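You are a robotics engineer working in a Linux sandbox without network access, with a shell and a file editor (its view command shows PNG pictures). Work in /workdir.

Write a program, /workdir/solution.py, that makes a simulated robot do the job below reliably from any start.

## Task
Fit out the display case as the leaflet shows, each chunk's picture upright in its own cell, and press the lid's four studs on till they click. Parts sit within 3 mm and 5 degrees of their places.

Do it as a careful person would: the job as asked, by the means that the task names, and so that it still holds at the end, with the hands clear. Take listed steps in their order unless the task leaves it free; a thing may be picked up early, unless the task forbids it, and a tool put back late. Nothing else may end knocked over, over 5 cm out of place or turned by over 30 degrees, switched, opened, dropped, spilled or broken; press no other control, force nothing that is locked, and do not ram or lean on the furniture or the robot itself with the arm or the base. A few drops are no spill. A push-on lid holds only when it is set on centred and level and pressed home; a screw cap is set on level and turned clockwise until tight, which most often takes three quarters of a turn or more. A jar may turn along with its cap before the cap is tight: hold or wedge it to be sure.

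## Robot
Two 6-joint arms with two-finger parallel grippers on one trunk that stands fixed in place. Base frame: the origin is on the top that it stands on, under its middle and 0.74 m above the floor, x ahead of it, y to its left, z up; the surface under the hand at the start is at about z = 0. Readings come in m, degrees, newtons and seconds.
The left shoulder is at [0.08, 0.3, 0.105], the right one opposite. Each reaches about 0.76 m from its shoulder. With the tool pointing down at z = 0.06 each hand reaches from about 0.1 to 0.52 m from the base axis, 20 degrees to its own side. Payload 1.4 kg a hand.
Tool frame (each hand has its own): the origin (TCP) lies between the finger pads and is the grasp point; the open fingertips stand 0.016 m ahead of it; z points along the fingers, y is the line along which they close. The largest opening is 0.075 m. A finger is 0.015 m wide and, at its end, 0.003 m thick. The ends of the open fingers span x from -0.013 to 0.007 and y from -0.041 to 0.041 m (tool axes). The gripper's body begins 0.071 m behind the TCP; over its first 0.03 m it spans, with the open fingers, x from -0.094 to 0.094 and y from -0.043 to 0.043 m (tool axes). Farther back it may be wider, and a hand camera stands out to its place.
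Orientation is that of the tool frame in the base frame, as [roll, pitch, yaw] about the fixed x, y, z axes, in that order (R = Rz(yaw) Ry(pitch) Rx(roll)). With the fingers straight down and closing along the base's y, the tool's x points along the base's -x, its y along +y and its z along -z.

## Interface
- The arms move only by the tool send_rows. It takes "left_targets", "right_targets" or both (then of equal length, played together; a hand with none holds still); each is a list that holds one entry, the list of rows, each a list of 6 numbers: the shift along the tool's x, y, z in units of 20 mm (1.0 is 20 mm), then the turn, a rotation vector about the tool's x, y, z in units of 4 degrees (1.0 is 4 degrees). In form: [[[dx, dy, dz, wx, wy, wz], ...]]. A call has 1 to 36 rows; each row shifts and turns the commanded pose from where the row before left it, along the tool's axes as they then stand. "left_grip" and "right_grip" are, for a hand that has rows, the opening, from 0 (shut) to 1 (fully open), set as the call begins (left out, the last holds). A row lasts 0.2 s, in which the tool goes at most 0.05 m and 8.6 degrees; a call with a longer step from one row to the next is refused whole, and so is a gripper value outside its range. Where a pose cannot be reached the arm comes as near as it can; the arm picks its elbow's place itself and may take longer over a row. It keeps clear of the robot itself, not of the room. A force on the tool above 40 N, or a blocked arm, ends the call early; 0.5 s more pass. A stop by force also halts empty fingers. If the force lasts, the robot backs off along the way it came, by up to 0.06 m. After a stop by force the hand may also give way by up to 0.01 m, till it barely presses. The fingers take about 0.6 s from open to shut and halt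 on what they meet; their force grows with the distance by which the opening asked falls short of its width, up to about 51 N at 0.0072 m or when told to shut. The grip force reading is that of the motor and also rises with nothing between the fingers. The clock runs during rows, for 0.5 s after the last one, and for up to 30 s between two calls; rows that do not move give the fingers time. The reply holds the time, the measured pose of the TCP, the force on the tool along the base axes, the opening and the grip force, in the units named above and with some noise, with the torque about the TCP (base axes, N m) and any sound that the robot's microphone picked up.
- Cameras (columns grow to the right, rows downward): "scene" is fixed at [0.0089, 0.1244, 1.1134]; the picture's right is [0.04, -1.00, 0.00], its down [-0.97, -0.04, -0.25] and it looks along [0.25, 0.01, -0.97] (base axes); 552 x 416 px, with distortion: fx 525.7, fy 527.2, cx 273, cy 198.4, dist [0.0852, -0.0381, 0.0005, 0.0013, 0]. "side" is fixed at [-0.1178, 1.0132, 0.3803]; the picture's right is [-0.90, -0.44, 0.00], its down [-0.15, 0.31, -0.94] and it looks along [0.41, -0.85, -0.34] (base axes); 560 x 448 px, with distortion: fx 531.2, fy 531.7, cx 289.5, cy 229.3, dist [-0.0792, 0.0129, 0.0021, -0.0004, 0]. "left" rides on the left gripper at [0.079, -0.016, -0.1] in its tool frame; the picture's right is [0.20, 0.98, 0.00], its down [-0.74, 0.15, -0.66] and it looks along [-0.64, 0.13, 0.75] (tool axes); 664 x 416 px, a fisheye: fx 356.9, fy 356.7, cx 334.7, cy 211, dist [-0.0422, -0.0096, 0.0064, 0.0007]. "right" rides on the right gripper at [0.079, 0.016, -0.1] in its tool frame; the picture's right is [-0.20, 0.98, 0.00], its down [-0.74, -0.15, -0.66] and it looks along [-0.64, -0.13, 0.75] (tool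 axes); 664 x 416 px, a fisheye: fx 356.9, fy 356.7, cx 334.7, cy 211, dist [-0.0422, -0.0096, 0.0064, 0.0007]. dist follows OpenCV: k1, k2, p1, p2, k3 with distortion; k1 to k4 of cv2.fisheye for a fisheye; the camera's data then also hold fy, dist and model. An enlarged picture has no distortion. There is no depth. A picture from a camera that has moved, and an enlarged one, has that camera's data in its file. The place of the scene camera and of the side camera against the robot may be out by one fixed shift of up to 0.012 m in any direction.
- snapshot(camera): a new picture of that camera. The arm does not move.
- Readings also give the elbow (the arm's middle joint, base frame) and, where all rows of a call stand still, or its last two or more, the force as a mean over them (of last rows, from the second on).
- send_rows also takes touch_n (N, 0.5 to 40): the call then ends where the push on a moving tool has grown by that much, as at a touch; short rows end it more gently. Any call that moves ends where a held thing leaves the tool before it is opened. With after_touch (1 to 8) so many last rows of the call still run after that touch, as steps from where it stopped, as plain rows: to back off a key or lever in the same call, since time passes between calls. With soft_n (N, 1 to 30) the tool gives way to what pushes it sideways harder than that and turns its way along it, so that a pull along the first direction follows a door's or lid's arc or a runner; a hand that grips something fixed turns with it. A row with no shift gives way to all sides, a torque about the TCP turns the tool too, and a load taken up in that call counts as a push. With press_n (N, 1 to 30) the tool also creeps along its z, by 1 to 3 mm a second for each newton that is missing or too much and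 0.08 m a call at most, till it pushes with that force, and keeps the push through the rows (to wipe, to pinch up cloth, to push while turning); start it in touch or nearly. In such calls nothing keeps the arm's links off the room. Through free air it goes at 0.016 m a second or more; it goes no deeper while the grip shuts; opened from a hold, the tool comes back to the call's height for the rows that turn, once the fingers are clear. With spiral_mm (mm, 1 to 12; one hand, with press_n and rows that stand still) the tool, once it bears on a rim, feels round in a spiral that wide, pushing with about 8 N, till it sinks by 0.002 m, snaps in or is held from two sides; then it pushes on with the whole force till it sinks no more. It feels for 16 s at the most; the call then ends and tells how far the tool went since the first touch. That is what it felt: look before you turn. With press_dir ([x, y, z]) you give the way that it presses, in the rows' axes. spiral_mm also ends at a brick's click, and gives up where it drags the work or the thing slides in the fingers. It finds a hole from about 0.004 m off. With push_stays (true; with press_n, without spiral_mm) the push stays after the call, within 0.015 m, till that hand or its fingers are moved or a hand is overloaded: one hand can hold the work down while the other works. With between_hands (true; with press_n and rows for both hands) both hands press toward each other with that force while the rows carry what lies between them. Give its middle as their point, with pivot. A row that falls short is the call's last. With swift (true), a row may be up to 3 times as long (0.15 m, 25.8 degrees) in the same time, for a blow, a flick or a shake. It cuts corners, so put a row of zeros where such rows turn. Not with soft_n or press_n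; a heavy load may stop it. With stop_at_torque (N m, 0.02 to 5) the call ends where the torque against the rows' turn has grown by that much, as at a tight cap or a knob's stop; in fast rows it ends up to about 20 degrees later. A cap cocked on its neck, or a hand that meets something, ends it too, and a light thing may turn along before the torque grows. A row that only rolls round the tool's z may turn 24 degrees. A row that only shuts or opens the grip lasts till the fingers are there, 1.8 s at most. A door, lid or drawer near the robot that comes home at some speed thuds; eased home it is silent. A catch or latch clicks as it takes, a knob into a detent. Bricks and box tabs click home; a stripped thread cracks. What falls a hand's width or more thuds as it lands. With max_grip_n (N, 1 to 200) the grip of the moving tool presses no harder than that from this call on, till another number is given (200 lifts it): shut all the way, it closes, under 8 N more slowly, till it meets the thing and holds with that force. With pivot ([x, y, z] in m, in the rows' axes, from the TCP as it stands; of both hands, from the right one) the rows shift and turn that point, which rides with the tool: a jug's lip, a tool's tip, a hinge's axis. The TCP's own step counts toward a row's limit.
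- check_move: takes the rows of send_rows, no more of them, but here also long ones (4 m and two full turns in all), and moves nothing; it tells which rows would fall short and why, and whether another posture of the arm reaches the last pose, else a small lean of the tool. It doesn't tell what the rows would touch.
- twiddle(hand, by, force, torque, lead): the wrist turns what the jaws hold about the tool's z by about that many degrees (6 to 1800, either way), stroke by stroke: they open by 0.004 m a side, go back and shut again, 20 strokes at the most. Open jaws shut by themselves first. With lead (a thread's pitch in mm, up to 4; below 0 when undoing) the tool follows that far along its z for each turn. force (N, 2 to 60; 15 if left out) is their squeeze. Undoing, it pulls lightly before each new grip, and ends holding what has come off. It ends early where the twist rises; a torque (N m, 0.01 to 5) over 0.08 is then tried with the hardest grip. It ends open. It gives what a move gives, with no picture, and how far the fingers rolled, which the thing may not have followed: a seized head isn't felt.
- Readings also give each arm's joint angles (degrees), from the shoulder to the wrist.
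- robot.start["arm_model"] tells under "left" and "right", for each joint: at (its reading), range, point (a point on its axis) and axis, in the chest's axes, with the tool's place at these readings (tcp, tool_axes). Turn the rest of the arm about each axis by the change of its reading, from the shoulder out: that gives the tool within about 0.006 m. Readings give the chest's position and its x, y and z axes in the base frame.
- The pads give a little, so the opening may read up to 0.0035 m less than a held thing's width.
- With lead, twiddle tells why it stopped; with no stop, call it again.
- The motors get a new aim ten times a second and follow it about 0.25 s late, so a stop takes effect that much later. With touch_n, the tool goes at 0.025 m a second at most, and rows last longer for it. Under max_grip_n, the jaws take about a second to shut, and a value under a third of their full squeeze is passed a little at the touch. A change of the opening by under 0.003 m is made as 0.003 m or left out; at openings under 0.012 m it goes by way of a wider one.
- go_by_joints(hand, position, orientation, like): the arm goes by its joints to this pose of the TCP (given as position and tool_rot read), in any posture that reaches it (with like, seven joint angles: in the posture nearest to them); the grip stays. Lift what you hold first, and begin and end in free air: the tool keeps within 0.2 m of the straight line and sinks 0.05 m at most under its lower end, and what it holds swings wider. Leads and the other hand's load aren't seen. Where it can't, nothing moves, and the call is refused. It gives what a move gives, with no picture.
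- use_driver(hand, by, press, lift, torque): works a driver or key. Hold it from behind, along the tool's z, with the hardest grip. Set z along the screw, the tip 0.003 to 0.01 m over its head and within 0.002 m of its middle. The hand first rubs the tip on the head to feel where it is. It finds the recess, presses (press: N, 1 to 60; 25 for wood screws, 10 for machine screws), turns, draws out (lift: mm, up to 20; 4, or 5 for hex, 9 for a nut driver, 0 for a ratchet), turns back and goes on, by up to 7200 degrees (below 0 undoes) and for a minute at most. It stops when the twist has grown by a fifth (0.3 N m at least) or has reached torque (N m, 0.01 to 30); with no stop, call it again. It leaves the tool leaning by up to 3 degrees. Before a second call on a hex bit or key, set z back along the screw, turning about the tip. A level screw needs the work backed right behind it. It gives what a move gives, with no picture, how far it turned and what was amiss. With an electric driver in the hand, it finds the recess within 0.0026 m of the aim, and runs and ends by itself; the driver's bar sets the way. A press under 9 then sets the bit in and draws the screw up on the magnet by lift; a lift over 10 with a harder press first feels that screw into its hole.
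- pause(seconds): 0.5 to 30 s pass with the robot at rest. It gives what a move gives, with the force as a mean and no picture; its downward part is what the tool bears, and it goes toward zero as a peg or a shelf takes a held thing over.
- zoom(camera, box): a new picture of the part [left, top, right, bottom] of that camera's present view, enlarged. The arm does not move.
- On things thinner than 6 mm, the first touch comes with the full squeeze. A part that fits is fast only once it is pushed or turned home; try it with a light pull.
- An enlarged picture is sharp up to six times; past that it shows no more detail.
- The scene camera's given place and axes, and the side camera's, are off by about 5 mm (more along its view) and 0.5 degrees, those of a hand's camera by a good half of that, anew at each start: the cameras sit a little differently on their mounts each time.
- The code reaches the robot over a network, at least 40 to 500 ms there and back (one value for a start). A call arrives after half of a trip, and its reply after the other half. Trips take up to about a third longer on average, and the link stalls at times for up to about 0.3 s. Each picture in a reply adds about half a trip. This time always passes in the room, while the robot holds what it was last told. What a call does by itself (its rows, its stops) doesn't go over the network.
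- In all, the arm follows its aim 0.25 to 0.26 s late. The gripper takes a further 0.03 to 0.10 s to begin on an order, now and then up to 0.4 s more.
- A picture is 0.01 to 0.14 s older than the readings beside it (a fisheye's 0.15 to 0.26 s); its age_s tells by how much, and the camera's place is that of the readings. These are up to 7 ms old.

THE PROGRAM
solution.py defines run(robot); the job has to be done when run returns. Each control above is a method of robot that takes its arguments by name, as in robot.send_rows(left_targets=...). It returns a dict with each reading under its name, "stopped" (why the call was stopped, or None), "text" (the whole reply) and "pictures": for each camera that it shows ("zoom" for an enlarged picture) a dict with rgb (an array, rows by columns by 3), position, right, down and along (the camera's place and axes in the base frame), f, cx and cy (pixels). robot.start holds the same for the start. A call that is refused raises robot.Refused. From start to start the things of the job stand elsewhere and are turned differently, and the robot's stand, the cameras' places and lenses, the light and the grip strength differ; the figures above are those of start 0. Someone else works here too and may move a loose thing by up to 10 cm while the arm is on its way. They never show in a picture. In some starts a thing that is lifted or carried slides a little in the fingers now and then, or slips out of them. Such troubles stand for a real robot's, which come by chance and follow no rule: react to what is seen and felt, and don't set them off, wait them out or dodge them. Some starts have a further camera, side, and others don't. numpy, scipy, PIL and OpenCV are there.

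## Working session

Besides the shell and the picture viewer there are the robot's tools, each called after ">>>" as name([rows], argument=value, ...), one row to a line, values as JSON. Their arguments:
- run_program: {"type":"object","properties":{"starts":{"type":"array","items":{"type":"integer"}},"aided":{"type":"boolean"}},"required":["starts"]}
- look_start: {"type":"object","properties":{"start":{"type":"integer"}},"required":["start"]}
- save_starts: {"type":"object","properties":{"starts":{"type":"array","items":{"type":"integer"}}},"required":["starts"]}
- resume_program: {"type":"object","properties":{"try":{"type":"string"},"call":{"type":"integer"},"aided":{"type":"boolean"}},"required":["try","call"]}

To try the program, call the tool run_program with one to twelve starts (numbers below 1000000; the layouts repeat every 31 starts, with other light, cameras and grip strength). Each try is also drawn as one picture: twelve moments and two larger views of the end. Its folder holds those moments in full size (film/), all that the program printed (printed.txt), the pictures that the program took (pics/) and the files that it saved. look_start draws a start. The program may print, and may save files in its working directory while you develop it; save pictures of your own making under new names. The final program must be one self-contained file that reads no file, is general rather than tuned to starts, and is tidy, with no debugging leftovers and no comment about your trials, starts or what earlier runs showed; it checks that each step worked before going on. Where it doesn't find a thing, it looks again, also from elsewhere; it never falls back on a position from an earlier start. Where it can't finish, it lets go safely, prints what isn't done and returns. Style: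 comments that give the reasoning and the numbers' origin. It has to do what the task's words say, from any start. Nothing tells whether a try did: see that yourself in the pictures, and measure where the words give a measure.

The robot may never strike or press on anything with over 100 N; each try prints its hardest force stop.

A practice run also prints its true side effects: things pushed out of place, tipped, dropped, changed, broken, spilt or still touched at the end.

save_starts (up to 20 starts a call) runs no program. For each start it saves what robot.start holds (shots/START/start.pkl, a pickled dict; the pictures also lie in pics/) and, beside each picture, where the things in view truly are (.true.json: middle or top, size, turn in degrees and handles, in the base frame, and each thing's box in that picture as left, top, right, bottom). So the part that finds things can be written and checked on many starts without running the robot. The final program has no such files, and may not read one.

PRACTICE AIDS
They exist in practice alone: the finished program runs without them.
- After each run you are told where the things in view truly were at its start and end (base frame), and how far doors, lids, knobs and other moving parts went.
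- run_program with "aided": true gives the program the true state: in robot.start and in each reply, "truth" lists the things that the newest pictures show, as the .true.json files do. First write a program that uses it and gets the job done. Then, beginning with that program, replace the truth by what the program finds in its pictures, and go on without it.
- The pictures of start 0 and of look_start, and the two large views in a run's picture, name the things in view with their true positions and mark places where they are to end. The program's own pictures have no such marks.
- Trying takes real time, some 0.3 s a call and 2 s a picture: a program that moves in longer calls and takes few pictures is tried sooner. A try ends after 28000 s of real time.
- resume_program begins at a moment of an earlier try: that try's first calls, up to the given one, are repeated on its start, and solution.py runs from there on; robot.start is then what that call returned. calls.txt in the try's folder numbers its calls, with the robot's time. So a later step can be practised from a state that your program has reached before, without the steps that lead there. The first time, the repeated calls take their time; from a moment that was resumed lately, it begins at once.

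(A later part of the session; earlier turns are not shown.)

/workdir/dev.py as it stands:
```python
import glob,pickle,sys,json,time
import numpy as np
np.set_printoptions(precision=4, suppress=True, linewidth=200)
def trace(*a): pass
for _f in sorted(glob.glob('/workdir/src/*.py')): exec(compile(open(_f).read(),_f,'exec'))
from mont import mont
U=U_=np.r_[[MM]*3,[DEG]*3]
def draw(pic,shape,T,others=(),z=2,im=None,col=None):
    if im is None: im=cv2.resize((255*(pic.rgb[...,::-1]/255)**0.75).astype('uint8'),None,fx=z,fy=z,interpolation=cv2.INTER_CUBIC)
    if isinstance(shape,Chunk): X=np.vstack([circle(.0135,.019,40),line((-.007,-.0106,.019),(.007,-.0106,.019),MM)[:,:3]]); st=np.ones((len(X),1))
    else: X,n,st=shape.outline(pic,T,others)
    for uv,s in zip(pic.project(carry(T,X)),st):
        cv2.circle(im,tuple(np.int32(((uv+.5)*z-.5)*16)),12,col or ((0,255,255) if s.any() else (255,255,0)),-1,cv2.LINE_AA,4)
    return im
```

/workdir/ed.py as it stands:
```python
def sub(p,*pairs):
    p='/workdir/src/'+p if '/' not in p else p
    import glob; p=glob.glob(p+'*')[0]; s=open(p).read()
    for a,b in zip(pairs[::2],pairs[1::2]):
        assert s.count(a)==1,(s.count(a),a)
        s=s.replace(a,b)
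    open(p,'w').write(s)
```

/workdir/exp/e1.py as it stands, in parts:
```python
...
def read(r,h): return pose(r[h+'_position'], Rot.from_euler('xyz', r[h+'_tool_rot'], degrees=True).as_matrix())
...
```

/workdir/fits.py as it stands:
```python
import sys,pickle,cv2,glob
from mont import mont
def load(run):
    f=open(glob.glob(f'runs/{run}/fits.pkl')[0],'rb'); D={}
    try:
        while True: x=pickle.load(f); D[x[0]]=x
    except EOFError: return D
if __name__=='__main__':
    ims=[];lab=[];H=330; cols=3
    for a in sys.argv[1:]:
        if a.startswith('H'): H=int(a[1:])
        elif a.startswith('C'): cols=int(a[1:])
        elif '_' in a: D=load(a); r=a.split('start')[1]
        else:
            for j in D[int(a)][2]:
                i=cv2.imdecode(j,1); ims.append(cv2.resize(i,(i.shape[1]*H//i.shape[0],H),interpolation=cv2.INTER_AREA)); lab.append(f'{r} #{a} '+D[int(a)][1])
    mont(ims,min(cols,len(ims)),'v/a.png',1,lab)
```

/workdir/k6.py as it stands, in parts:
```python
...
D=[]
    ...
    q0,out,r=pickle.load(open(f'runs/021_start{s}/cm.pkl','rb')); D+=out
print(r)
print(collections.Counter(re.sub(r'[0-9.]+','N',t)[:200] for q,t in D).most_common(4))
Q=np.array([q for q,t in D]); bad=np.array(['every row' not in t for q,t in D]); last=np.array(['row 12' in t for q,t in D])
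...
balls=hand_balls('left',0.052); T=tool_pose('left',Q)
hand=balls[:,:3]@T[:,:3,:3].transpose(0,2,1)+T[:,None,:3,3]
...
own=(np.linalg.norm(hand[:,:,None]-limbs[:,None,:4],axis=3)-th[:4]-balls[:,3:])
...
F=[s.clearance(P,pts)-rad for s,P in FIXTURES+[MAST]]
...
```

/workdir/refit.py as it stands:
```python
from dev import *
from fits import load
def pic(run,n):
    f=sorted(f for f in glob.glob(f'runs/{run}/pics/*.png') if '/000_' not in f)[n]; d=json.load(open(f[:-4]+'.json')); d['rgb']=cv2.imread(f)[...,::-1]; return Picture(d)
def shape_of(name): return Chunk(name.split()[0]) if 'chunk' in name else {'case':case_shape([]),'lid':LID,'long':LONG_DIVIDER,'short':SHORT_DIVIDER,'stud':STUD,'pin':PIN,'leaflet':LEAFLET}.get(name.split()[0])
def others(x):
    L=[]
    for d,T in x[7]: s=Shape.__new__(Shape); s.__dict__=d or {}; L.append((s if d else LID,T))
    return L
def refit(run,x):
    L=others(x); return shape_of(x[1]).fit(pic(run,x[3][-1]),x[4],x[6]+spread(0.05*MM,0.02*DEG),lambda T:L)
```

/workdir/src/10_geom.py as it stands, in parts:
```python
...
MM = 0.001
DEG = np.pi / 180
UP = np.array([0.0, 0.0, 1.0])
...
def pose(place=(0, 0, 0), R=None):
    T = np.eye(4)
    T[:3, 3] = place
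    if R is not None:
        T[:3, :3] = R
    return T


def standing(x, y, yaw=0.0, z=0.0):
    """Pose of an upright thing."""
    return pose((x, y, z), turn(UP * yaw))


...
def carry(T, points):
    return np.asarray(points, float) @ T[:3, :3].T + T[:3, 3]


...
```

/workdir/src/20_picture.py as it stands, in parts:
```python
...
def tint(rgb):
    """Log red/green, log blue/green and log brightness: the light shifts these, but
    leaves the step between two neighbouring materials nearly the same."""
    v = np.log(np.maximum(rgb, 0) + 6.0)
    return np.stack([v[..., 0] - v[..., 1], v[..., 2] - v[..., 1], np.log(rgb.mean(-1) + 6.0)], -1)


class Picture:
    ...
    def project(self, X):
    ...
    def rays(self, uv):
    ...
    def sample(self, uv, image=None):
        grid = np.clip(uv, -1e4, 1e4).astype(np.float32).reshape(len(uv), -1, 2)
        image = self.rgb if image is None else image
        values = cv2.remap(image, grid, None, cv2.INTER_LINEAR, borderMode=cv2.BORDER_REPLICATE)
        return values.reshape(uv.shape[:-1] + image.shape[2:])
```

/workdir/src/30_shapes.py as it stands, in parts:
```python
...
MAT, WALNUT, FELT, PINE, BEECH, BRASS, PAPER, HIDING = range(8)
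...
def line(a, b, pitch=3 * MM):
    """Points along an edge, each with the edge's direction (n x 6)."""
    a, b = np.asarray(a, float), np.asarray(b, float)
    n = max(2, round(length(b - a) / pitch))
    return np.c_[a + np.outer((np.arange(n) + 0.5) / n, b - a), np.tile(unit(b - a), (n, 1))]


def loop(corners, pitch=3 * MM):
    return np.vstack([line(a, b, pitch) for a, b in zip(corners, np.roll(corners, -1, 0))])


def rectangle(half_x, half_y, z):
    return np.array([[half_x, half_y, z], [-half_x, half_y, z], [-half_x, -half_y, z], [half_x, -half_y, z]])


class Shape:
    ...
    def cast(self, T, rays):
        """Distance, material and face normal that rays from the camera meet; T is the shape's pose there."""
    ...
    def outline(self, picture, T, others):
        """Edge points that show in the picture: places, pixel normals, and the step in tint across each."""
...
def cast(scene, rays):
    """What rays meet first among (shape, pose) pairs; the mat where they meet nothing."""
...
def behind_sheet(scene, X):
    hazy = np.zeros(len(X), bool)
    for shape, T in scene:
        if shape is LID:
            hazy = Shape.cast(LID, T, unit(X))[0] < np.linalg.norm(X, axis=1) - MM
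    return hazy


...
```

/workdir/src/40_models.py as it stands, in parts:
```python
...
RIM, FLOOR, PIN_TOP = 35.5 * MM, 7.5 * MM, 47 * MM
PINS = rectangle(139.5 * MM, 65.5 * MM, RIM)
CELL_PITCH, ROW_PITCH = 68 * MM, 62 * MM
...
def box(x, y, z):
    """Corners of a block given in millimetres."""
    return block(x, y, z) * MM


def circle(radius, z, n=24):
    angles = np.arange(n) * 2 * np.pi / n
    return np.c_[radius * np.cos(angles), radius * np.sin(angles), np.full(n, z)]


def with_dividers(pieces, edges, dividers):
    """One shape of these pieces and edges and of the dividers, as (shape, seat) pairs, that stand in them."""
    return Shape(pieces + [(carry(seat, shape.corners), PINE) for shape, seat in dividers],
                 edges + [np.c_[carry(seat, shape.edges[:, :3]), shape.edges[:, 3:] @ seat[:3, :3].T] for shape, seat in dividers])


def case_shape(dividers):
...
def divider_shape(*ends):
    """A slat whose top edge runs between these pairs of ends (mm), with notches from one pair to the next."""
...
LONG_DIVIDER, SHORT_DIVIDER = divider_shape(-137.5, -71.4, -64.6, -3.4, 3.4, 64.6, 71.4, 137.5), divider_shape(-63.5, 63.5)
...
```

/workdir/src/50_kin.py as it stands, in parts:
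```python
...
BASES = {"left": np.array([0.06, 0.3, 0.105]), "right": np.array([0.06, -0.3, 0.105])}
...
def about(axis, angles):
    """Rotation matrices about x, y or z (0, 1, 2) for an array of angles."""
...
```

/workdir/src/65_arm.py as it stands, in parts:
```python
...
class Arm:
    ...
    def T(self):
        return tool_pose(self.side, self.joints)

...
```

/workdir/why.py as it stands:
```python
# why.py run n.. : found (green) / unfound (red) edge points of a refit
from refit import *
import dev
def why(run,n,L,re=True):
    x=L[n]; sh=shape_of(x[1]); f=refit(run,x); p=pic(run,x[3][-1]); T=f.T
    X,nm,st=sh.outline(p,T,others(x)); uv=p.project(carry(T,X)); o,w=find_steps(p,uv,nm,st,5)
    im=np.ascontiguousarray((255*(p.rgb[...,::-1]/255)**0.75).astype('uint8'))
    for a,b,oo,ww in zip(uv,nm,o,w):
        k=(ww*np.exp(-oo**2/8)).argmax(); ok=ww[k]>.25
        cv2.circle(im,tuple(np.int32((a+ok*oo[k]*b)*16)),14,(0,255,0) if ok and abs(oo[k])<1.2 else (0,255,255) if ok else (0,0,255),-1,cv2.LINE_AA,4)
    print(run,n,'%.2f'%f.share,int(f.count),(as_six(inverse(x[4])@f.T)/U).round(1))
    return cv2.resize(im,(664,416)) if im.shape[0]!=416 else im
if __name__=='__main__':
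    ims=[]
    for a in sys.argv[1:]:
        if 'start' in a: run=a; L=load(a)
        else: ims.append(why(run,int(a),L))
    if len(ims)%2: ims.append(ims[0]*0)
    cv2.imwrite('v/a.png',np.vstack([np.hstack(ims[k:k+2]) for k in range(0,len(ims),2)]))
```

```bash
cd /workdir && export OMP_NUM_THREADS=1 && sed -i 's/^print(r)//; s/^print(collections.*//; s/^print(bad.mean.*//' k6.py && cat > k7.py <<'E'
from k6 import *
nocl=np.array(['no clear' in t for q,t in D]); use=(~bad)|(nocl&last)
room=np.min([f.min(1) for f in F]+[own.min((1,2))-0.01],0)
for lo,hi in zip([-.02,-.01,-.005,0,.005,.01,.02,.04],[-.01,-.005,0,.005,.01,.02,.04,1]):
    m=(room>lo)&(room<=hi)&use; print(lo,m.sum(),bad[m].sum())
def show(ks):
  for k in ks:
    print(T[k,:3,3].round(3),(Q[k]/DEG).round(0),'room %.0f'%(room[k]/MM),[(int(f[k].min()/MM),int(f[k].argmin())) for f in (F[0],F[2],F[3])],int(own[k].min()/MM),np.unravel_index(own[k].argmin(),own[k].shape)[0],re.findall(r'short by ([0-9.]+)',D[k][1])[:1])
show(np.argsort(-room+~(bad&use))[:22]); print(); show(np.argsort(room+bad)[:14])
print(np.c_[np.arange(18),balls[:18]/MM].astype(int).tolist())
E
python k7.py
```

```text
-0.02 115 75
-0.01 82 43
-0.005 97 55
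0 99 41
0.005 102 33
0.01 178 24
0.02 279 2
0.04 85 0
[0.039 0.423 0.05 ] [111. -23. 140.  63.   0. -32.] room 25 [(25, 1), (199, 103), (121, 104)] 66 1 ['0.006']
[0.113 0.185 0.05 ] [-24.  14. 133.  73.  27. -11.] room 23 [(25, 60), (89, 58), (108, 9)] 33 0 ['0.006']
[0.058 0.163 0.05 ] [-103.  -33.  144.   66.  -24.  -83.] room 20 [(19, 11), (52, 6), (31, 108)] 96 11 ['0.017']
[0.037 0.431 0.05 ] [101. -30. 142.  62.  13.  51.] room 20 [(19, 0), (188, 103), (89, 104)] 76 0 ['0.008']
[0.065 0.458 0.02 ] [116. -26. 151.  46.  15. -46.] room 20 [(19, 86), (194, 105), (113, 104)] 98 1 ['0.012']
[-0.079  0.229  0.02 ] [-122.  -28.  153.   54.   13.  -92.] room 19 [(18, 5), (66, 108), (56, 108)] 90 14 ['0.025']
[0.195 0.398 0.02 ] [ 51. -36. 155.  42.  27.  52.] room 19 [(18, 0), (174, 103), (91, 104)] 101 14 ['0.008']
[0.029 0.45  0.02 ] [114. -29. 150.  52.  25.  74.] room 18 [(18, 34), (189, 103), (98, 104)] 100 14 ['0.012']
[0.168 0.409 0.02 ] [ 73. -36. 156.  48.  38.  64.] room 18 [(18, 0), (176, 103), (69, 104)] 92 14 ['0.019']
[0.063 0.156 0.05 ] [-88. -42. 148.  61. -15. -81.] room 18 [(17, 11), (59, 3), (47, 108)] 94 14 ['0.012']
[0.096 0.143 0.02 ] [-105.  -26.  151.   54.  -11.   92.] room 17 [(17, 32), (50, 8), (24, 108)] 95 14 ['0.018']
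[0.044 0.454 0.02 ] [ 93. -36. 153.  49. -17. -71.] room 17 [(17, 82), (175, 103), (62, 104)] 97 14 ['0.02']
[0.172 0.368 0.02 ] [ 76. -15. 151.  57.  20. -57.] room 16 [(15, 11), (202, 105), (149, 104)] 92 14 ['0.01']
[-0.081  0.259  0.02 ] [-123.  -26.  155.   55.   19.  -79.] room 16 [(15, 5), (52, 108), (60, 108)] 86 14 ['0.045']
[-0.061  0.385  0.02 ] [119. -43. 158.  48. -36. -61.] room 15 [(15, 14), (159, 103), (58, 104)] 87 14 ['0.026']
[-0.011  0.411  0.02 ] [115. -31. 150.  60. -21. -87.] room 14 [(14, 74), (186, 103), (93, 104)] 91 14 ['0.026']
[0.044 0.447 0.02 ] [ 67. -30. 153.  51. -12.  62.] room 14 [(13, 30), (188, 103), (96, 104)] 94 14 ['0.028']
[0.006 0.157 0.02 ] [-78. -29. 154.  55.  44.  90.] room 14 [(13, 34), (46, 5), (33, 108)] 89 14 ['0.031']
[0.091 0.152 0.02 ] [-81. -26. 148.  54. -17. -74.] room 14 [(14, 74), (62, 9), (13, 108)] 103 14 ['0.009']
[0.003 0.156 0.02 ] [-69.  18. 135.  63.  30. -34.] room 12 [(12, 60), (34, 6), (25, 3)] 84 1 ['0.005']
[0.008 0.456 0.02 ] [ 63.   1. 146.  52. -33.  47.] room 12 [(12, 3), (230, 103), (221, 104)] 76 0 ['0.012']
[-0.001  0.191  0.05 ] [-119.  -38.  146.   60.  -10.  -39.] room 11 [(10, 1), (53, 3), (58, 108)] 73 1 ['0.013']

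[0.124 0.153 0.02 ] [-92. -13. 144.  54. -10.  63.] room -20 [(17, 30), (23, 5), (-19, 108)] 112 14 []
[-0.001  0.136  0.02 ] [-98. -13. 141.  60.  27. 106.] room -20 [(26, 28), (20, 11), (-19, 108)] 113 3 []
[ 0.028 -0.104  0.05 ] [-86.  37.  73.  72.   6. -66.] room -19 [(87, 103), (21, 90), (-19, 105)] 160 14 []
[0.094 0.018 0.05 ] [-77.  -7. 129.  37.  20.  43.] room -19 [(79, 1), (9, 36), (-18, 56)] 155 0 []
[0.117 0.076 0.02 ] [-90. -10. 139.  42. -33. -75.] room -19 [(58, 11), (15, 9), (-18, 108)] 139 14 []
[ 0.116 -0.084  0.02 ] [-85.  48.  63.  78.  -3.  19.] room -18 [(60, 103), (45, 58), (-18, 104)] 86 0 []
[ 0.004 -0.112  0.1  ] [-90.  10. 105.  32.  29.  37.] room -18 [(127, 103), (37, 30), (-18, 107)] 199 14 []
[0.06  0.194 0.1  ] [-111.  -10.  127.   87.   -1.   51.] room -17 [(16, 18), (47, 5), (-17, 109)] 50 58 []
[0.076 0.074 0.05 ] [-106.  -21.  143.   41.  -40.  -65.] room -17 [(40, 14), (8, 50), (-16, 108)] 131 14 []
[0.093 0.134 0.05 ] [ -89.  -16.  135.   70.  -24. -112.] room -17 [(34, 60), (32, 0), (-16, 108)] 95 5 []
[0.122 0.008 0.02 ] [-89.  11. 119.  41. -15.  22.] room -17 [(68, 0), (-5, 6), (-16, 107)] 128 0 []
[-0.011 -0.071  0.1  ] [-87.  24.  85.  72.  16. -84.] room -17 [(112, 103), (23, 59), (-16, 11)] 160 14 []
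[ 0.074 -0.029  0.05 ] [-86.  19.  99.  56.  -2. -16.] room -17 [(119, 106), (1, 42), (-16, 9)] 146 0 []
[0.121 0.081 0.05 ] [ -76.   -1.  122.   69.  -16. -110.] room -17 [(60, 8), (47, 8), (-16, 0)] 125 5 []
[[0, 85, -16, -110, 19], [1, 50, 0, -120, 16], [2, 15, 0, -125, 16], [3, -80, -33, -69, 24], [4, -80, 0, -69, 24], [5, -80, 33, -69, 24], [6, -42, -33, -69, 24], [7, -42, 0, -69, 24], [8, -42, 33, -69, 24], [9, -6, -33, -69, 24], [10, -6, 0, -69, 24], [11, -6, 33, -69, 24], [12, -44, 0, -110, 36], [13, -44, 0, -140, 36], [14, -44, 0, -170, 36], [15, -5, -26, 15, 0], [16, -5, -29, 15, 0], [17, 7, -26, 15, 0]]
```

```bash
cd /workdir && export OMP_NUM_THREADS=1 && cat > k8.py <<'E'
from k6 import *
from scipy.optimize import differential_evolution as de
nocl=np.array(['no clear' in t for q,t in D]); use=((~bad)|(nocl&last))
far=(F[2].min(1)>0.012)&(F[3].min(1)>-0.005)
use1=use&(far|~bad)
P=hand[use1]-BASES['left']*[1,1,0]; y=bad[use1]; r=balls[:,3]; Pr=P@about(2,Q[use1,0]); o=own[use1].min((1,2))
def cyl(P,cx,cy,R,lo,hi): 
    a=np.hypot(P[...,0]-cx,P[...,1]-cy)-R; b=np.maximum(lo-P[...,2],P[...,2]-hi); return np.maximum(a,b)
def d(p):
    p=np.array(p)*MM
    return np.minimum(np.minimum((cyl(P,p[0],0,p[1],-1,p[2])-r).min(1),(cyl(Pr,p[3],0,p[4],p[5],p[6])-r).min(1)),o-p[7])
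def loss(p): return np.log1p(np.exp(np.clip(np.where(y,1,-1)*d(p)/(2*MM),-20,6))).mean()
R=de(loss,[(-40,20),(30,100),(10,110),(-20,30),(40,100),(20,100),(110,200),(0,50)],maxiter=40,popsize=8,seed=0,polish=False)
print(R.x.round(0),R.fun,len(y),y.sum()); v=d(R.x)/MM; print(np.sort(v[y])[-12:].round(),np.sort(v[~y])[:12].round())
E
time python k8.py
```

```text
[-14.  82.  50.   9.  51.  40. 133.   3.] 0.4153280187736392 1016 252
[15. 16. 16. 16. 17. 17. 17. 17. 19. 20. 20. 24.] [-34. -24. -22. -20. -17. -16. -15. -15. -11. -10.  -9.  -8.]
real	0m16.866s
user	0m16.688s
sys	0m0.163s
```

```bash
cd /workdir && export OMP_NUM_THREADS=1 && cat > k9.py <<'E'
from k6 import *
nocl=np.array(['no clear' in t for q,t in D]); use=((~bad)|(nocl&last))
ims=[]
for z in .02,.05,.1:
    im=np.full((750,420,3),255,'uint8')
    px=lambda p:(int(210+p[0]*1100),int(550-p[1]*1100))
    cv2.rectangle(im,px((.02,.198)),px((.1,.402)),(0,0,0),1); cv2.circle(im,px((.06,.3)),40,(0,0,0),1); cv2.circle(im,px((0,0)),57,(0,0,0),1)
    for k in np.flatnonzero(use&(abs(T[:,2,3]-z)<.001)):
        c=(0,0,255) if bad[k] else (0,160,0); cv2.circle(im,px(T[k,:3,3]),2,c,-1); cv2.line(im,px(T[k,:3,3]),px(carry(T[k],[-.01,0,-.012])),c,1)
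    ims.append(im)
cv2.imwrite('v/a.png',np.hstack(ims))
E
python k9.py
```

```text
(no output)
```

View /workdir/v/a.png

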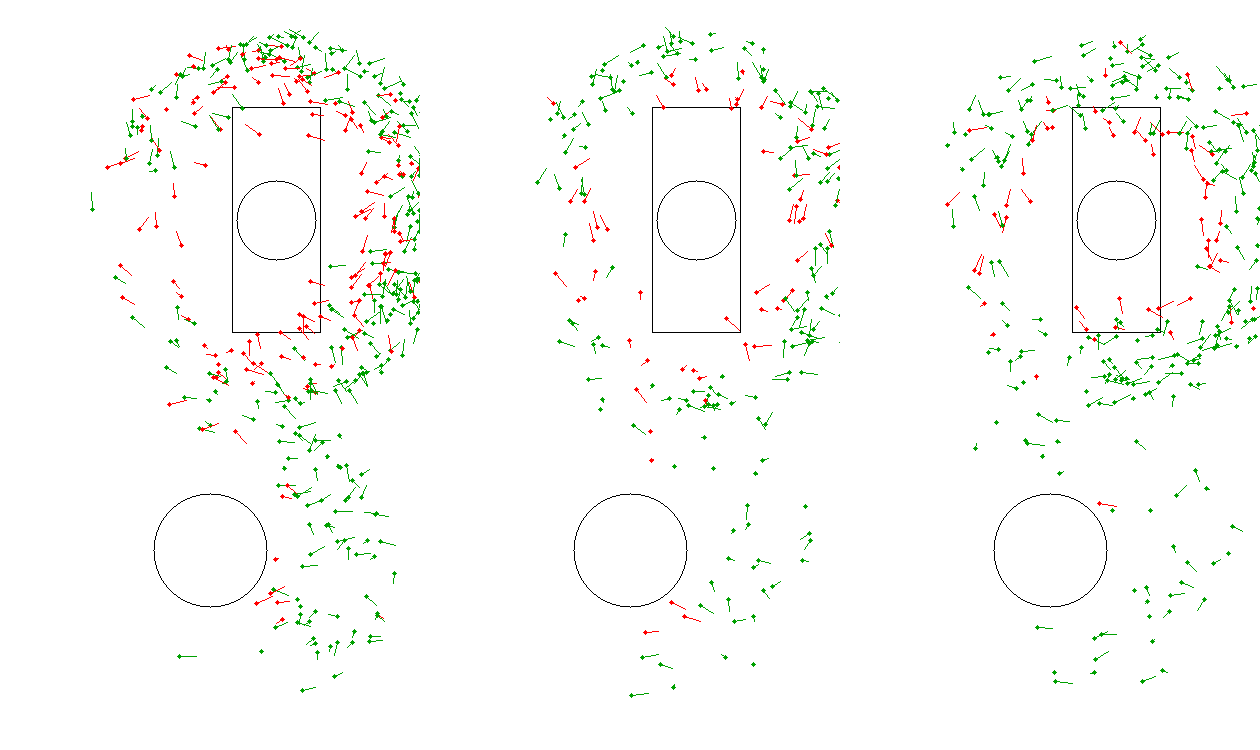

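```bash
cd /workdir && export OMP_NUM_THREADS=1 && cat > k8.py <<'E'
from k6 import *
from scipy.optimize import differential_evolution as de
nocl=np.array(['no clear' in t for q,t in D]); use=((~bad)|(nocl&last))
far=(F[2].min(1)>0.012)&(F[3].min(1)>-0.005)
use1=use&(far|~bad)
P=hand[use1]-BASES['left']*[1,1,0]; y=bad[use1]; r=balls[:,3]; Pr=P@about(2,Q[use1,0]); o=own[use1].min((1,2)); Qu=Q[use1]/DEG
for lo in range(120,162,4):
    m=(Qu[:,2]>lo)&(Qu[:,2]<=lo+4); print(lo,m.sum(),y[m].sum(),end=' | ')
print()
def bx(P,c,h): q=np.abs(P-c)-h; return np.linalg.norm(np.maximum(q,0),axis=-1)+np.minimum(q.max(-1),0)
Tu=T[use1].copy(); Tu[:,:2,3]-=BASES['left'][:2]
def d(p):
    p=np.array(p)*MM
    extra=(Tu[:,:3,:3]@np.array([[p[8],p[9],p[10]],[p[12],p[13],p[14]],[p[12],-p[13],p[14]]]).T).transpose(0,2,1)+Tu[:,None,:3,3]
    A=np.concatenate([P[:,:15],P[:,15::4],extra],1); rr=np.r_[r[:15],r[15::4],p[11],p[15],p[15]]; Ar=A@about(2,Q[use1,0])
    return np.minimum((bx(A,[0,0,0],p[:3])-rr).min(1),(bx(Ar,[p[3],0,0.1],p[4:7])-rr).min(1))-p[7]
def loss(p): return np.log1p(np.exp(np.clip(np.where(y,1,-1)*d(p)/(2*MM),-20,6))).mean()
R=de(loss,[(20,70),(60,130),(5,90),(-20,30),(20,70),(20,70),(10,70),(0,30),(-100,100),(-50,50),(-160,20),(0,50),(-100,100),(0,100),(-160,20),(0,50)],maxiter=150,popsize=5,seed=0,polish=False)
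print(R.x.round(0),R.fun,len(y),y.sum()); v=d(R.x)/MM; print(np.sort(v[y])[-12:].round(),np.sort(v[~y])[:12].round())
E
time python k8.py
```

```text
120 36 1 | 124 72 1 | 128 109 10 | 132 132 24 | 136 135 35 | 140 119 26 | 144 109 36 | 148 103 57 | 152 55 35 | 156 19 13 | 160 15 11 | 
[ 22.  90.  40.  -3.  39.  20.  40.  19. -55.   4. -25.  26.   8.  37. -15.   7.] 0.24139727731268887 1016 252
[ 6.  6.  6.  6.  7.  8.  9. 10. 11. 15. 18. 25.] [-21. -16. -14. -13. -11. -11. -10.  -9.  -9.  -9.  -8.  -8.]
real	2m0.124s
user	1m59.939s
sys	0m0.147s
```

```bash
cd /workdir && export OMP_NUM_THREADS=1 && cat ed.py && python - <<'E'
from ed import sub
sub('30','''MAT, WALNUT, FELT, PINE, BEECH, BRASS, PAPER, HIDING = range(8)''','''MAT, WALNUT, FELT, PINE, BEECH, BRASS, PAPER, SLOT, HIDING = range(9)''',
'''[0.12, -0.08, 5.15], [0.05, 0.05, 3.90]])''','''[0.12, -0.08, 5.15], [0.42, -0.28, 3.60], [0.05, 0.05, 3.90]])''',
'''        self.materials = np.array([material for _, material in pieces])
''','''        self.materials = np.array([[material] * most for _, material in pieces])
''',
'''self.materials[piece], normals''','''self.materials[piece, face], normals''')
sub('40','''def case_shape(dividers):
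    pieces = [(box((-146, 146), (59 * s, 72 * s), (0, 35.5)), WALNUT) for s in (-1, 1)]
    pieces += [(box((133 * s, 146 * s), (-72, 72), (0, 35.5)), WALNUT) for s in (-1, 1)]
    pieces += [(box((-133, 133), (-59, 59), (0, 7.5)), FELT)]
    pieces += [(box((-1.1, 1.1), (-1.1, 1.1), (0, 11)) + pin, HIDING) for pin in PINS]
    outlines = [(0.146, 0.072, RIM), (0.146, 0.072, 0), (0.1331, 0.0591, RIM), (0.1331, 0.0591, FLOOR)]
    return with_dividers(pieces, [loop(rectangle(*sizes)) for sizes in outlines], dividers)
''','''def case_shape(dividers):
    ends = (-133, *SLOT_SIDES, 133)
    pieces = [(box(x, (59 * s, 64 * s), (0, 35.5)), WALNUT) for x in zip(ends[::2], ends[1::2]) for s in (-1, 1)]
    pieces += [(box((-146, 146), (64 * s, 72 * s), (0, 35.5)), WALNUT) for s in (-1, 1)]
    pieces += [(box((133 * s, 146 * s), (-72, 72), (0, 35.5)), WALNUT) for s in (-1, 1)]
    pieces += [(box((-133, 133), (-64, 64), (0, 7.5)), FELT)]
    pieces += [(box((-1.1, 1.1), (-1.1, 1.1), (0, 11)) + pin, HIDING) for pin in PINS]
    outlines = [(0.146, 0.072, RIM), (0.146, 0.072, 0), (0.1331, 0.0591, RIM), (0.1331, 0.0591, FLOOR)]
    edges = [loop(rectangle(*sizes)) for sizes in outlines]
    # A hand that holds the long divider sees neither end of the case, so the slots must tell where along it it is.
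    for x, s in itertools.product(SLOT_SIDES, (-1, 1)):
        edges += [line(*box((x,), (59 * s, 64 * s), (35.5,)), 1.5 * MM), line(*box((x,), (59 * s,), (15, 35.5)), 5 * MM)]
    shape = with_dividers(pieces, edges, dividers)
    shape.materials[:8][shape.faces[:8, :, 0] != 0] = SLOT
    return shape
''',
'''CELL_PITCH, ROW_PITCH = 68 * MM, 62 * MM
''','''CELL_PITCH, ROW_PITCH = 68 * MM, 62 * MM
SLOT_SIDES = (-71.4, -64.6, -3.4, 3.4, 64.6, 71.4)      # mm; the same for the case's slots and the long divider's notches
''','''divider_shape(-137.5, -71.4, -64.6, -3.4, 3.4, 64.6, 71.4, 137.5)''','''divider_shape(-137.5, *SLOT_SIDES, 137.5)''')
E
python - <<'E'
s=open('refit.py').read()
s=s.replace("s.__dict__=d or {};","s.__dict__=d or {}\n    if d and s.materials.ndim==1: s.materials=np.repeat(s.materials[:,None],s.faces.shape[1],1)\n   ").replace("    for d,T in x[7]: s=","    for d,T in x[7]:\n      s=").replace("\n    if d and","\n      if d and").replace("\n    L.append((s if","\n      L.append((s if")
s=s.replace("'case':case_shape([])","'case':case_shape(DIV[:ND[0]])").replace("def pic(","import os; ND=[int(os.environ.get('ND',0))]; DIV=[(LONG_DIVIDER,pose(FLOOR*UP))]+[(SHORT_DIVIDER,standing(x*CELL_PITCH,0,np.pi/2,FLOOR)) for x in (0,-1,1)]\ndef pic(")
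open('refit.py','w').write(s)
E
python why.py 020_start3 44 48 020_start9 36 020_start6 80; cp v/a.png v/b.png; ND=4 python why.py 020_start0 310 319 323 327
```

```text
def sub(p,*pairs):
    p='/workdir/src/'+p if '/' not in p else p
    import glob; p=glob.glob(p+'*')[0]; s=open(p).read()
    for a,b in zip(pairs[::2],pairs[1::2]):
        assert s.count(a)==1,(s.count(a),a)
        s=s.replace(a,b)
    open(p,'w').write(s)
020_start3 44 0.79 297 [ 2.8 -0.3 -0.4  0.2  0.7  0.2]
020_start3 48 0.85 307 [ 1.5 -0.9 -0.3  0.2  0.2 -0. ]
020_start9 36 0.79 286 [ 0.5  0.2 -0.3  0.2  0.1  0.2]
020_start6 80 0.89 282 [-0.7 -0.4  0.1 -0.1 -0.1 -0.2]
020_start0 310 0.61 239 [-2.2  0.8  0.7  0.   0.5 -0. ]
020_start0 319 0.60 223 [-0.4 -2.2  1.1 -0.4  0.1 -0.2]
020_start0 323 0.57 190 [-0.1 -1.  -0.1 -0.2  0.3 -0.1]
020_start0 327 0.58 164 [-0.7 -1.   0.  -0.1  0.1 -0.2]
```

View /workdir/v/b.png

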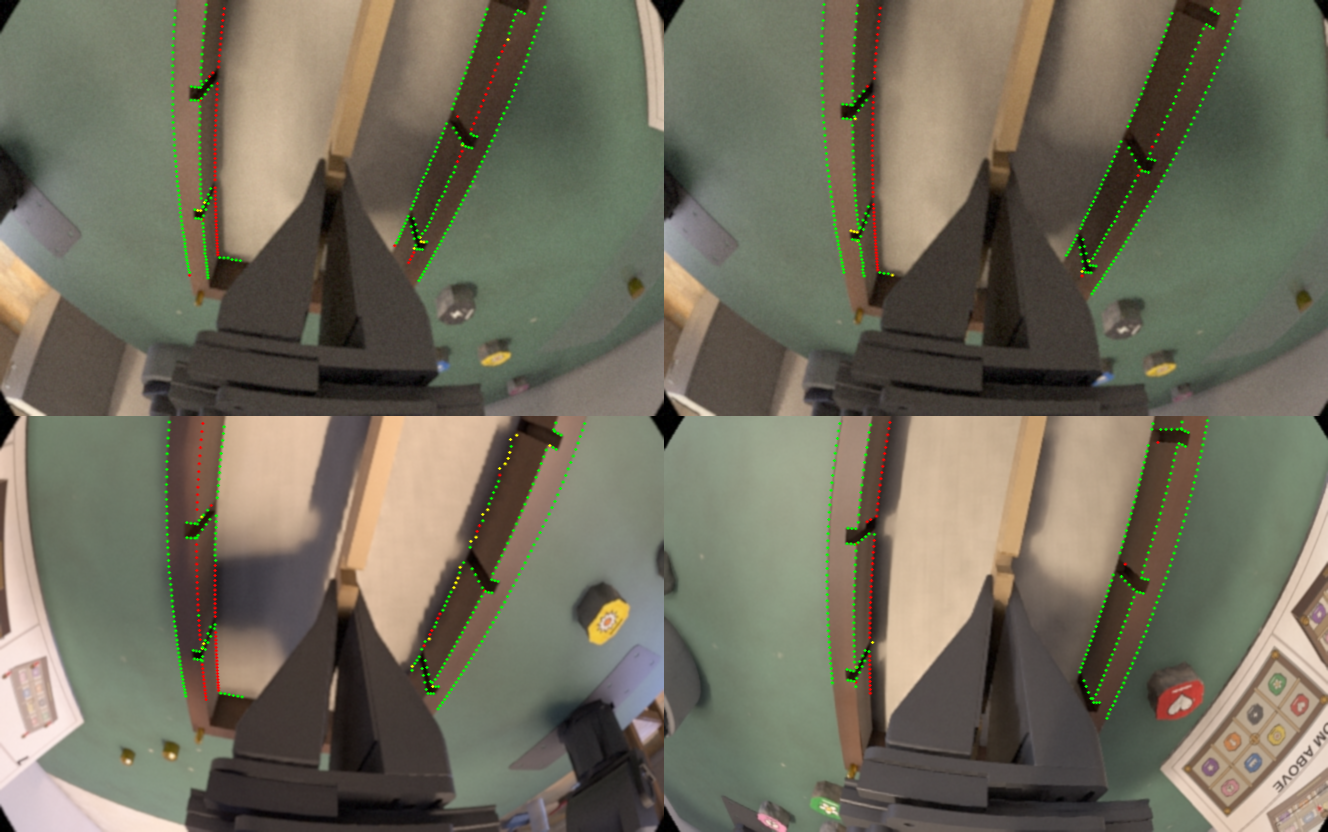

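View /workdir/v/a.png

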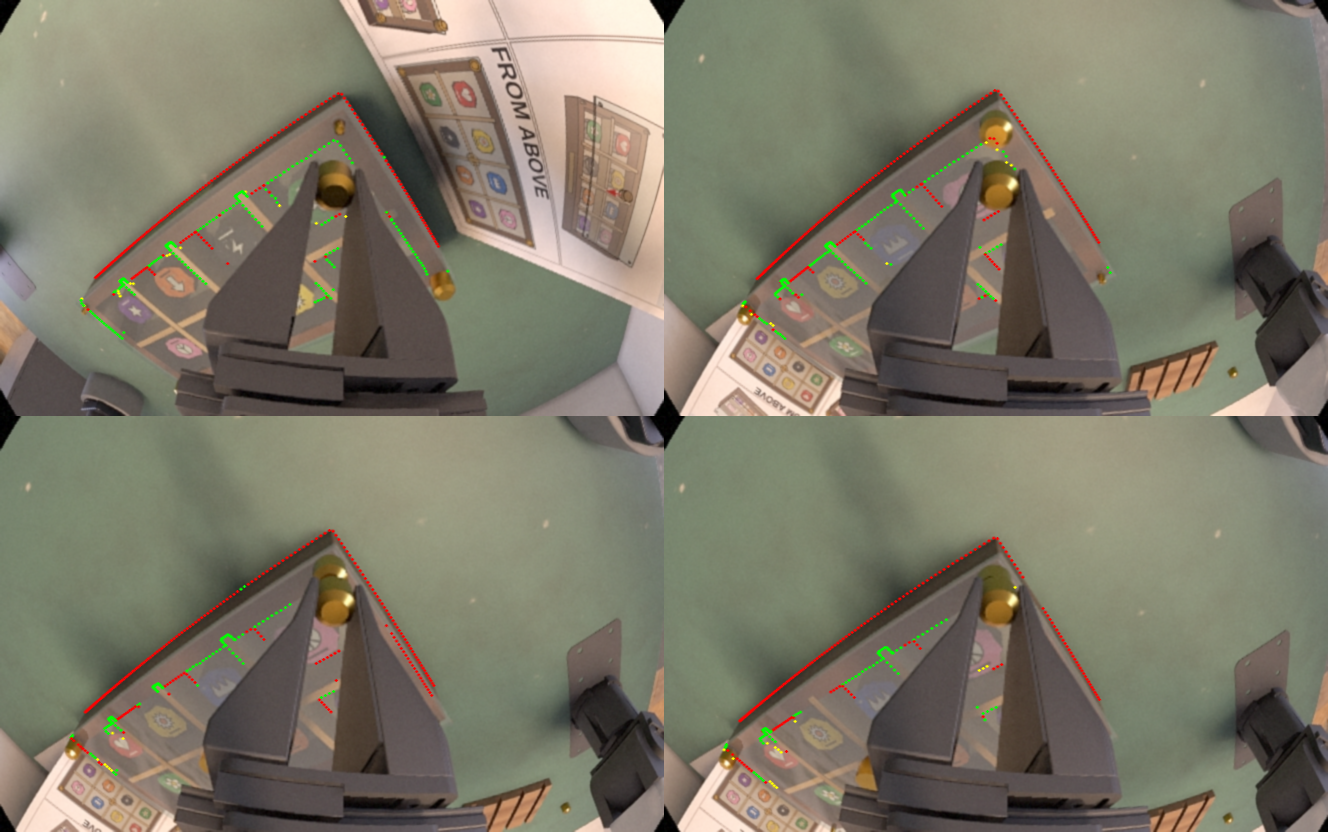

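```bash
cd /workdir && export OMP_NUM_THREADS=1 && cat > g3.py <<'E'
from refit import *
import collections
S=collections.defaultdict(list); names='MAT WALNUT FELT PINE BEECH BRASS PAPER SLOT HIDING'.split()
for s in 0,1,2,3,4,8,9,11:
    run=f'020_start{s}'; L=load(run); ns=[n for n in L if L[n][1]=='case' and L[n][3][0]>=0 and L[n][8]>.5]
    first=min([n for n in L if 'red' in L[n][1] and n>ns[3]]+[9999]); lng=min([n for n in L if 'short divider 1' in L[n][1]]+[9999])
    sh4=case_shape(DIV); sh0=case_shape([])
    for n in [n for n in ns if n>first][::3]+[n for n in ns if n<lng][:3]:
        x=L[n]; sh=sh4 if n>first else sh0; p=pic(run,x[3][-1]); T=x[5]; O=others(x)
        X,nm,st=sh.outline(p,T,O); uv=p.project(carry(T,X)); sc=[(sh,T)]+O
        _,a,fa=cast(sc,p.rays(uv-1.5*nm)); _,b,fb=cast(sc,p.rays(uv+1.5*nm)); hz=behind_sheet(O,carry(T,X))
        ch=tint(np.mean([p.sample(uv+k*nm) for k in (2,3,4)],0))-tint(np.mean([p.sample(uv-k*nm) for k in (2,3,4)],0))
        G=collections.defaultdict(list)
        for i in range(len(X)):
            A=names[a[i]]+('|' if a[i] and abs(fa[i]@T[:3,2])<.5 else ''); B=names[b[i]]+('|' if b[i] and abs(fb[i]@T[:3,2])<.5 else '')
            g=1 if A<B else -1; G[(bool(hz[i]),)+tuple(sorted([A,B]))].append(np.r_[g*ch[i],g*st[i]])
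        for k,v in G.items(): S[k]+=v[::3]
np.set_printoptions(precision=2)
for k in sorted(S):
    v=np.array(S[k])
    if len(v)>150: print(k,len(v),'exp',v[0,3:],'p15',np.percentile(v[:,:3],15,0),'med',np.median(v[:,:3],0),'p85',np.percentile(v[:,:3],85,0))
E
python g3.py
```

```text
(False, 'FELT', 'PINE') 1994 exp [ 0.16 -0.26 -0.3 ] p15 [ 0.05 -0.25 -0.04] med [ 0.11 -0.21  0.17] p85 [ 0.14 -0.13  0.78]
(False, 'FELT', 'PINE|') 3007 exp [ 0.16 -0.26 -0.3 ] p15 [ 0.06 -0.22 -0.63] med [ 0.11 -0.15 -0.43] p85 [ 0.16 -0.07  0.26]
(False, 'FELT', 'WALNUT') 735 exp [ 0.28 -0.08 -0.95] p15 [ 0.13 -0.14 -0.75] med [ 0.2  -0.07 -0.44] p85 [ 0.26 -0.01  0.16]
(False, 'FELT', 'WALNUT|') 2794 exp [ 0.28 -0.08 -0.95] p15 [ 0.04 -0.17 -1.28] med [ 0.13 -0.09 -0.91] p85 [ 0.23 -0.01  0.  ]
(False, 'MAT', 'WALNUT') 4385 exp [ 0.66 -0.01 -0.3 ] p15 [ 0.37 -0.11 -0.39] med [ 0.47 -0.05 -0.21] p85 [ 0.53  0.01 -0.05]
(False, 'MAT', 'WALNUT|') 3439 exp [ 0.66 -0.01 -0.3 ] p15 [ 0.14 -0.12 -0.82] med [ 0.26 -0.05 -0.58] p85 [ 0.35  0.   -0.14]
(False, 'PAPER', 'WALNUT') 191 exp [ 0.3 -0.2 -1.1] p15 [ 0.14 -0.16 -0.85] med [ 0.2  -0.09 -0.56] p85 [ 0.26 -0.03 -0.08]
(False, 'PINE', 'PINE|') 5025 exp [-0. -0. -0.] p15 [-0.03 -0.11 -1.  ] med [ 0.03 -0.   -0.67] p85 [ 0.08  0.1  -0.38]
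(False, 'PINE', 'SLOT|') 589 exp [ 0.12  0.18 -1.1 ] p15 [-0.1  -0.03 -1.3 ] med [-0.02  0.15 -0.89] p85 [ 0.11  0.26 -0.39]
(False, 'PINE', 'WALNUT') 1616 exp [ 0.12  0.18 -0.65] p15 [ 0.    0.06 -0.73] med [ 0.08  0.12 -0.56] p85 [ 0.13  0.18 -0.39]
(False, 'PINE', 'WALNUT|') 1063 exp [ 0.12  0.18 -0.65] p15 [ 0.03 -0.05 -1.51] med [ 0.1   0.05 -1.25] p85 [ 0.16  0.14 -0.91]
(False, 'PINE|', 'WALNUT') 349 exp [ 0.12  0.18 -0.65] p15 [-0.04  0.04 -0.03] med [0.02 0.14 0.31] p85 [0.09 0.22 0.75]
(False, 'PINE|', 'WALNUT|') 352 exp [ 0.12  0.18 -0.65] p15 [-0.05  0.02 -0.98] med [ 0.03  0.14 -0.48] p85 [0.11 0.25 0.01]
(False, 'SLOT|', 'WALNUT') 403 exp [-0.   -0.    0.45] p15 [-0.07 -0.16 -0.18] med [ 0.13 -0.04  0.38] p85 [0.26 0.09 1.08]
(False, 'SLOT|', 'WALNUT|') 255 exp [-0.   -0.    0.45] p15 [-0.18 -0.07 -0.67] med [-0.05  0.02  0.47] p85 [0.05 0.11 1.04]
(False, 'WALNUT', 'WALNUT|') 5574 exp [-0. -0. -0.] p15 [-0.1  -0.12 -0.91] med [-0.02 -0.03 -0.53] p85 [ 0.06  0.05 -0.24]
(True, 'FELT', 'PINE') 1084 exp [ 0.03 -0.04 -0.06] p15 [ 0.07 -0.19  0.07] med [ 0.12 -0.14  0.22] p85 [ 0.16 -0.08  0.39]
(True, 'FELT', 'PINE|') 1668 exp [ 0.03 -0.04 -0.06] p15 [-0.01 -0.06 -0.15] med [ 0.01  0.   -0.03] p85 [0.04 0.03 0.05]
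(True, 'FELT', 'WALNUT') 726 exp [ 0.03  0.02 -0.17] p15 [ 0.05 -0.05 -0.18] med [ 0.1  -0.02 -0.07] p85 [0.14 0.01 0.12]
(True, 'FELT', 'WALNUT|') 1292 exp [ 0.03  0.02 -0.17] p15 [-0.03 -0.01 -0.21] med [-0.    0.02 -0.09] p85 [0.01 0.05 0.01]
(True, 'MAT', 'WALNUT') 2826 exp [ 0.11  0.02 -0.04] p15 [ 0.12 -0.02 -0.23] med [ 0.19  0.01 -0.14] p85 [ 0.28  0.04 -0.05]
(True, 'PINE', 'SLOT|') 758 exp [-0.02  0.07 -0.17] p15 [-0.15  0.05 -0.45] med [-0.09  0.14 -0.28] p85 [-0.01  0.21 -0.09]
(True, 'PINE', 'WALNUT') 1554 exp [-0.    0.05 -0.11] p15 [-0.06  0.05 -0.36] med [-0.02  0.1  -0.24] p85 [ 0.01  0.16 -0.11]
(True, 'PINE', 'WALNUT|') 703 exp [-0.    0.05 -0.11] p15 [-0.15  0.08 -0.46] med [-0.11  0.16 -0.35] p85 [-0.06  0.22 -0.14]
(True, 'PINE|', 'WALNUT') 462 exp [-0.    0.05 -0.11] p15 [ 0.02 -0.05 -0.15] med [ 0.06 -0.01 -0.02] p85 [0.12 0.03 0.16]
(True, 'PINE|', 'WALNUT|') 277 exp [-0.    0.05 -0.11] p15 [-0.07 -0.   -0.17] med [-0.01  0.02 -0.04] p85 [0.01 0.09 0.02]
(True, 'SLOT|', 'WALNUT') 259 exp [ 0.02 -0.01  0.05] p15 [ 0.05 -0.06 -0.14] med [ 0.1  -0.03 -0.03] p85 [0.15 0.01 0.15]
```

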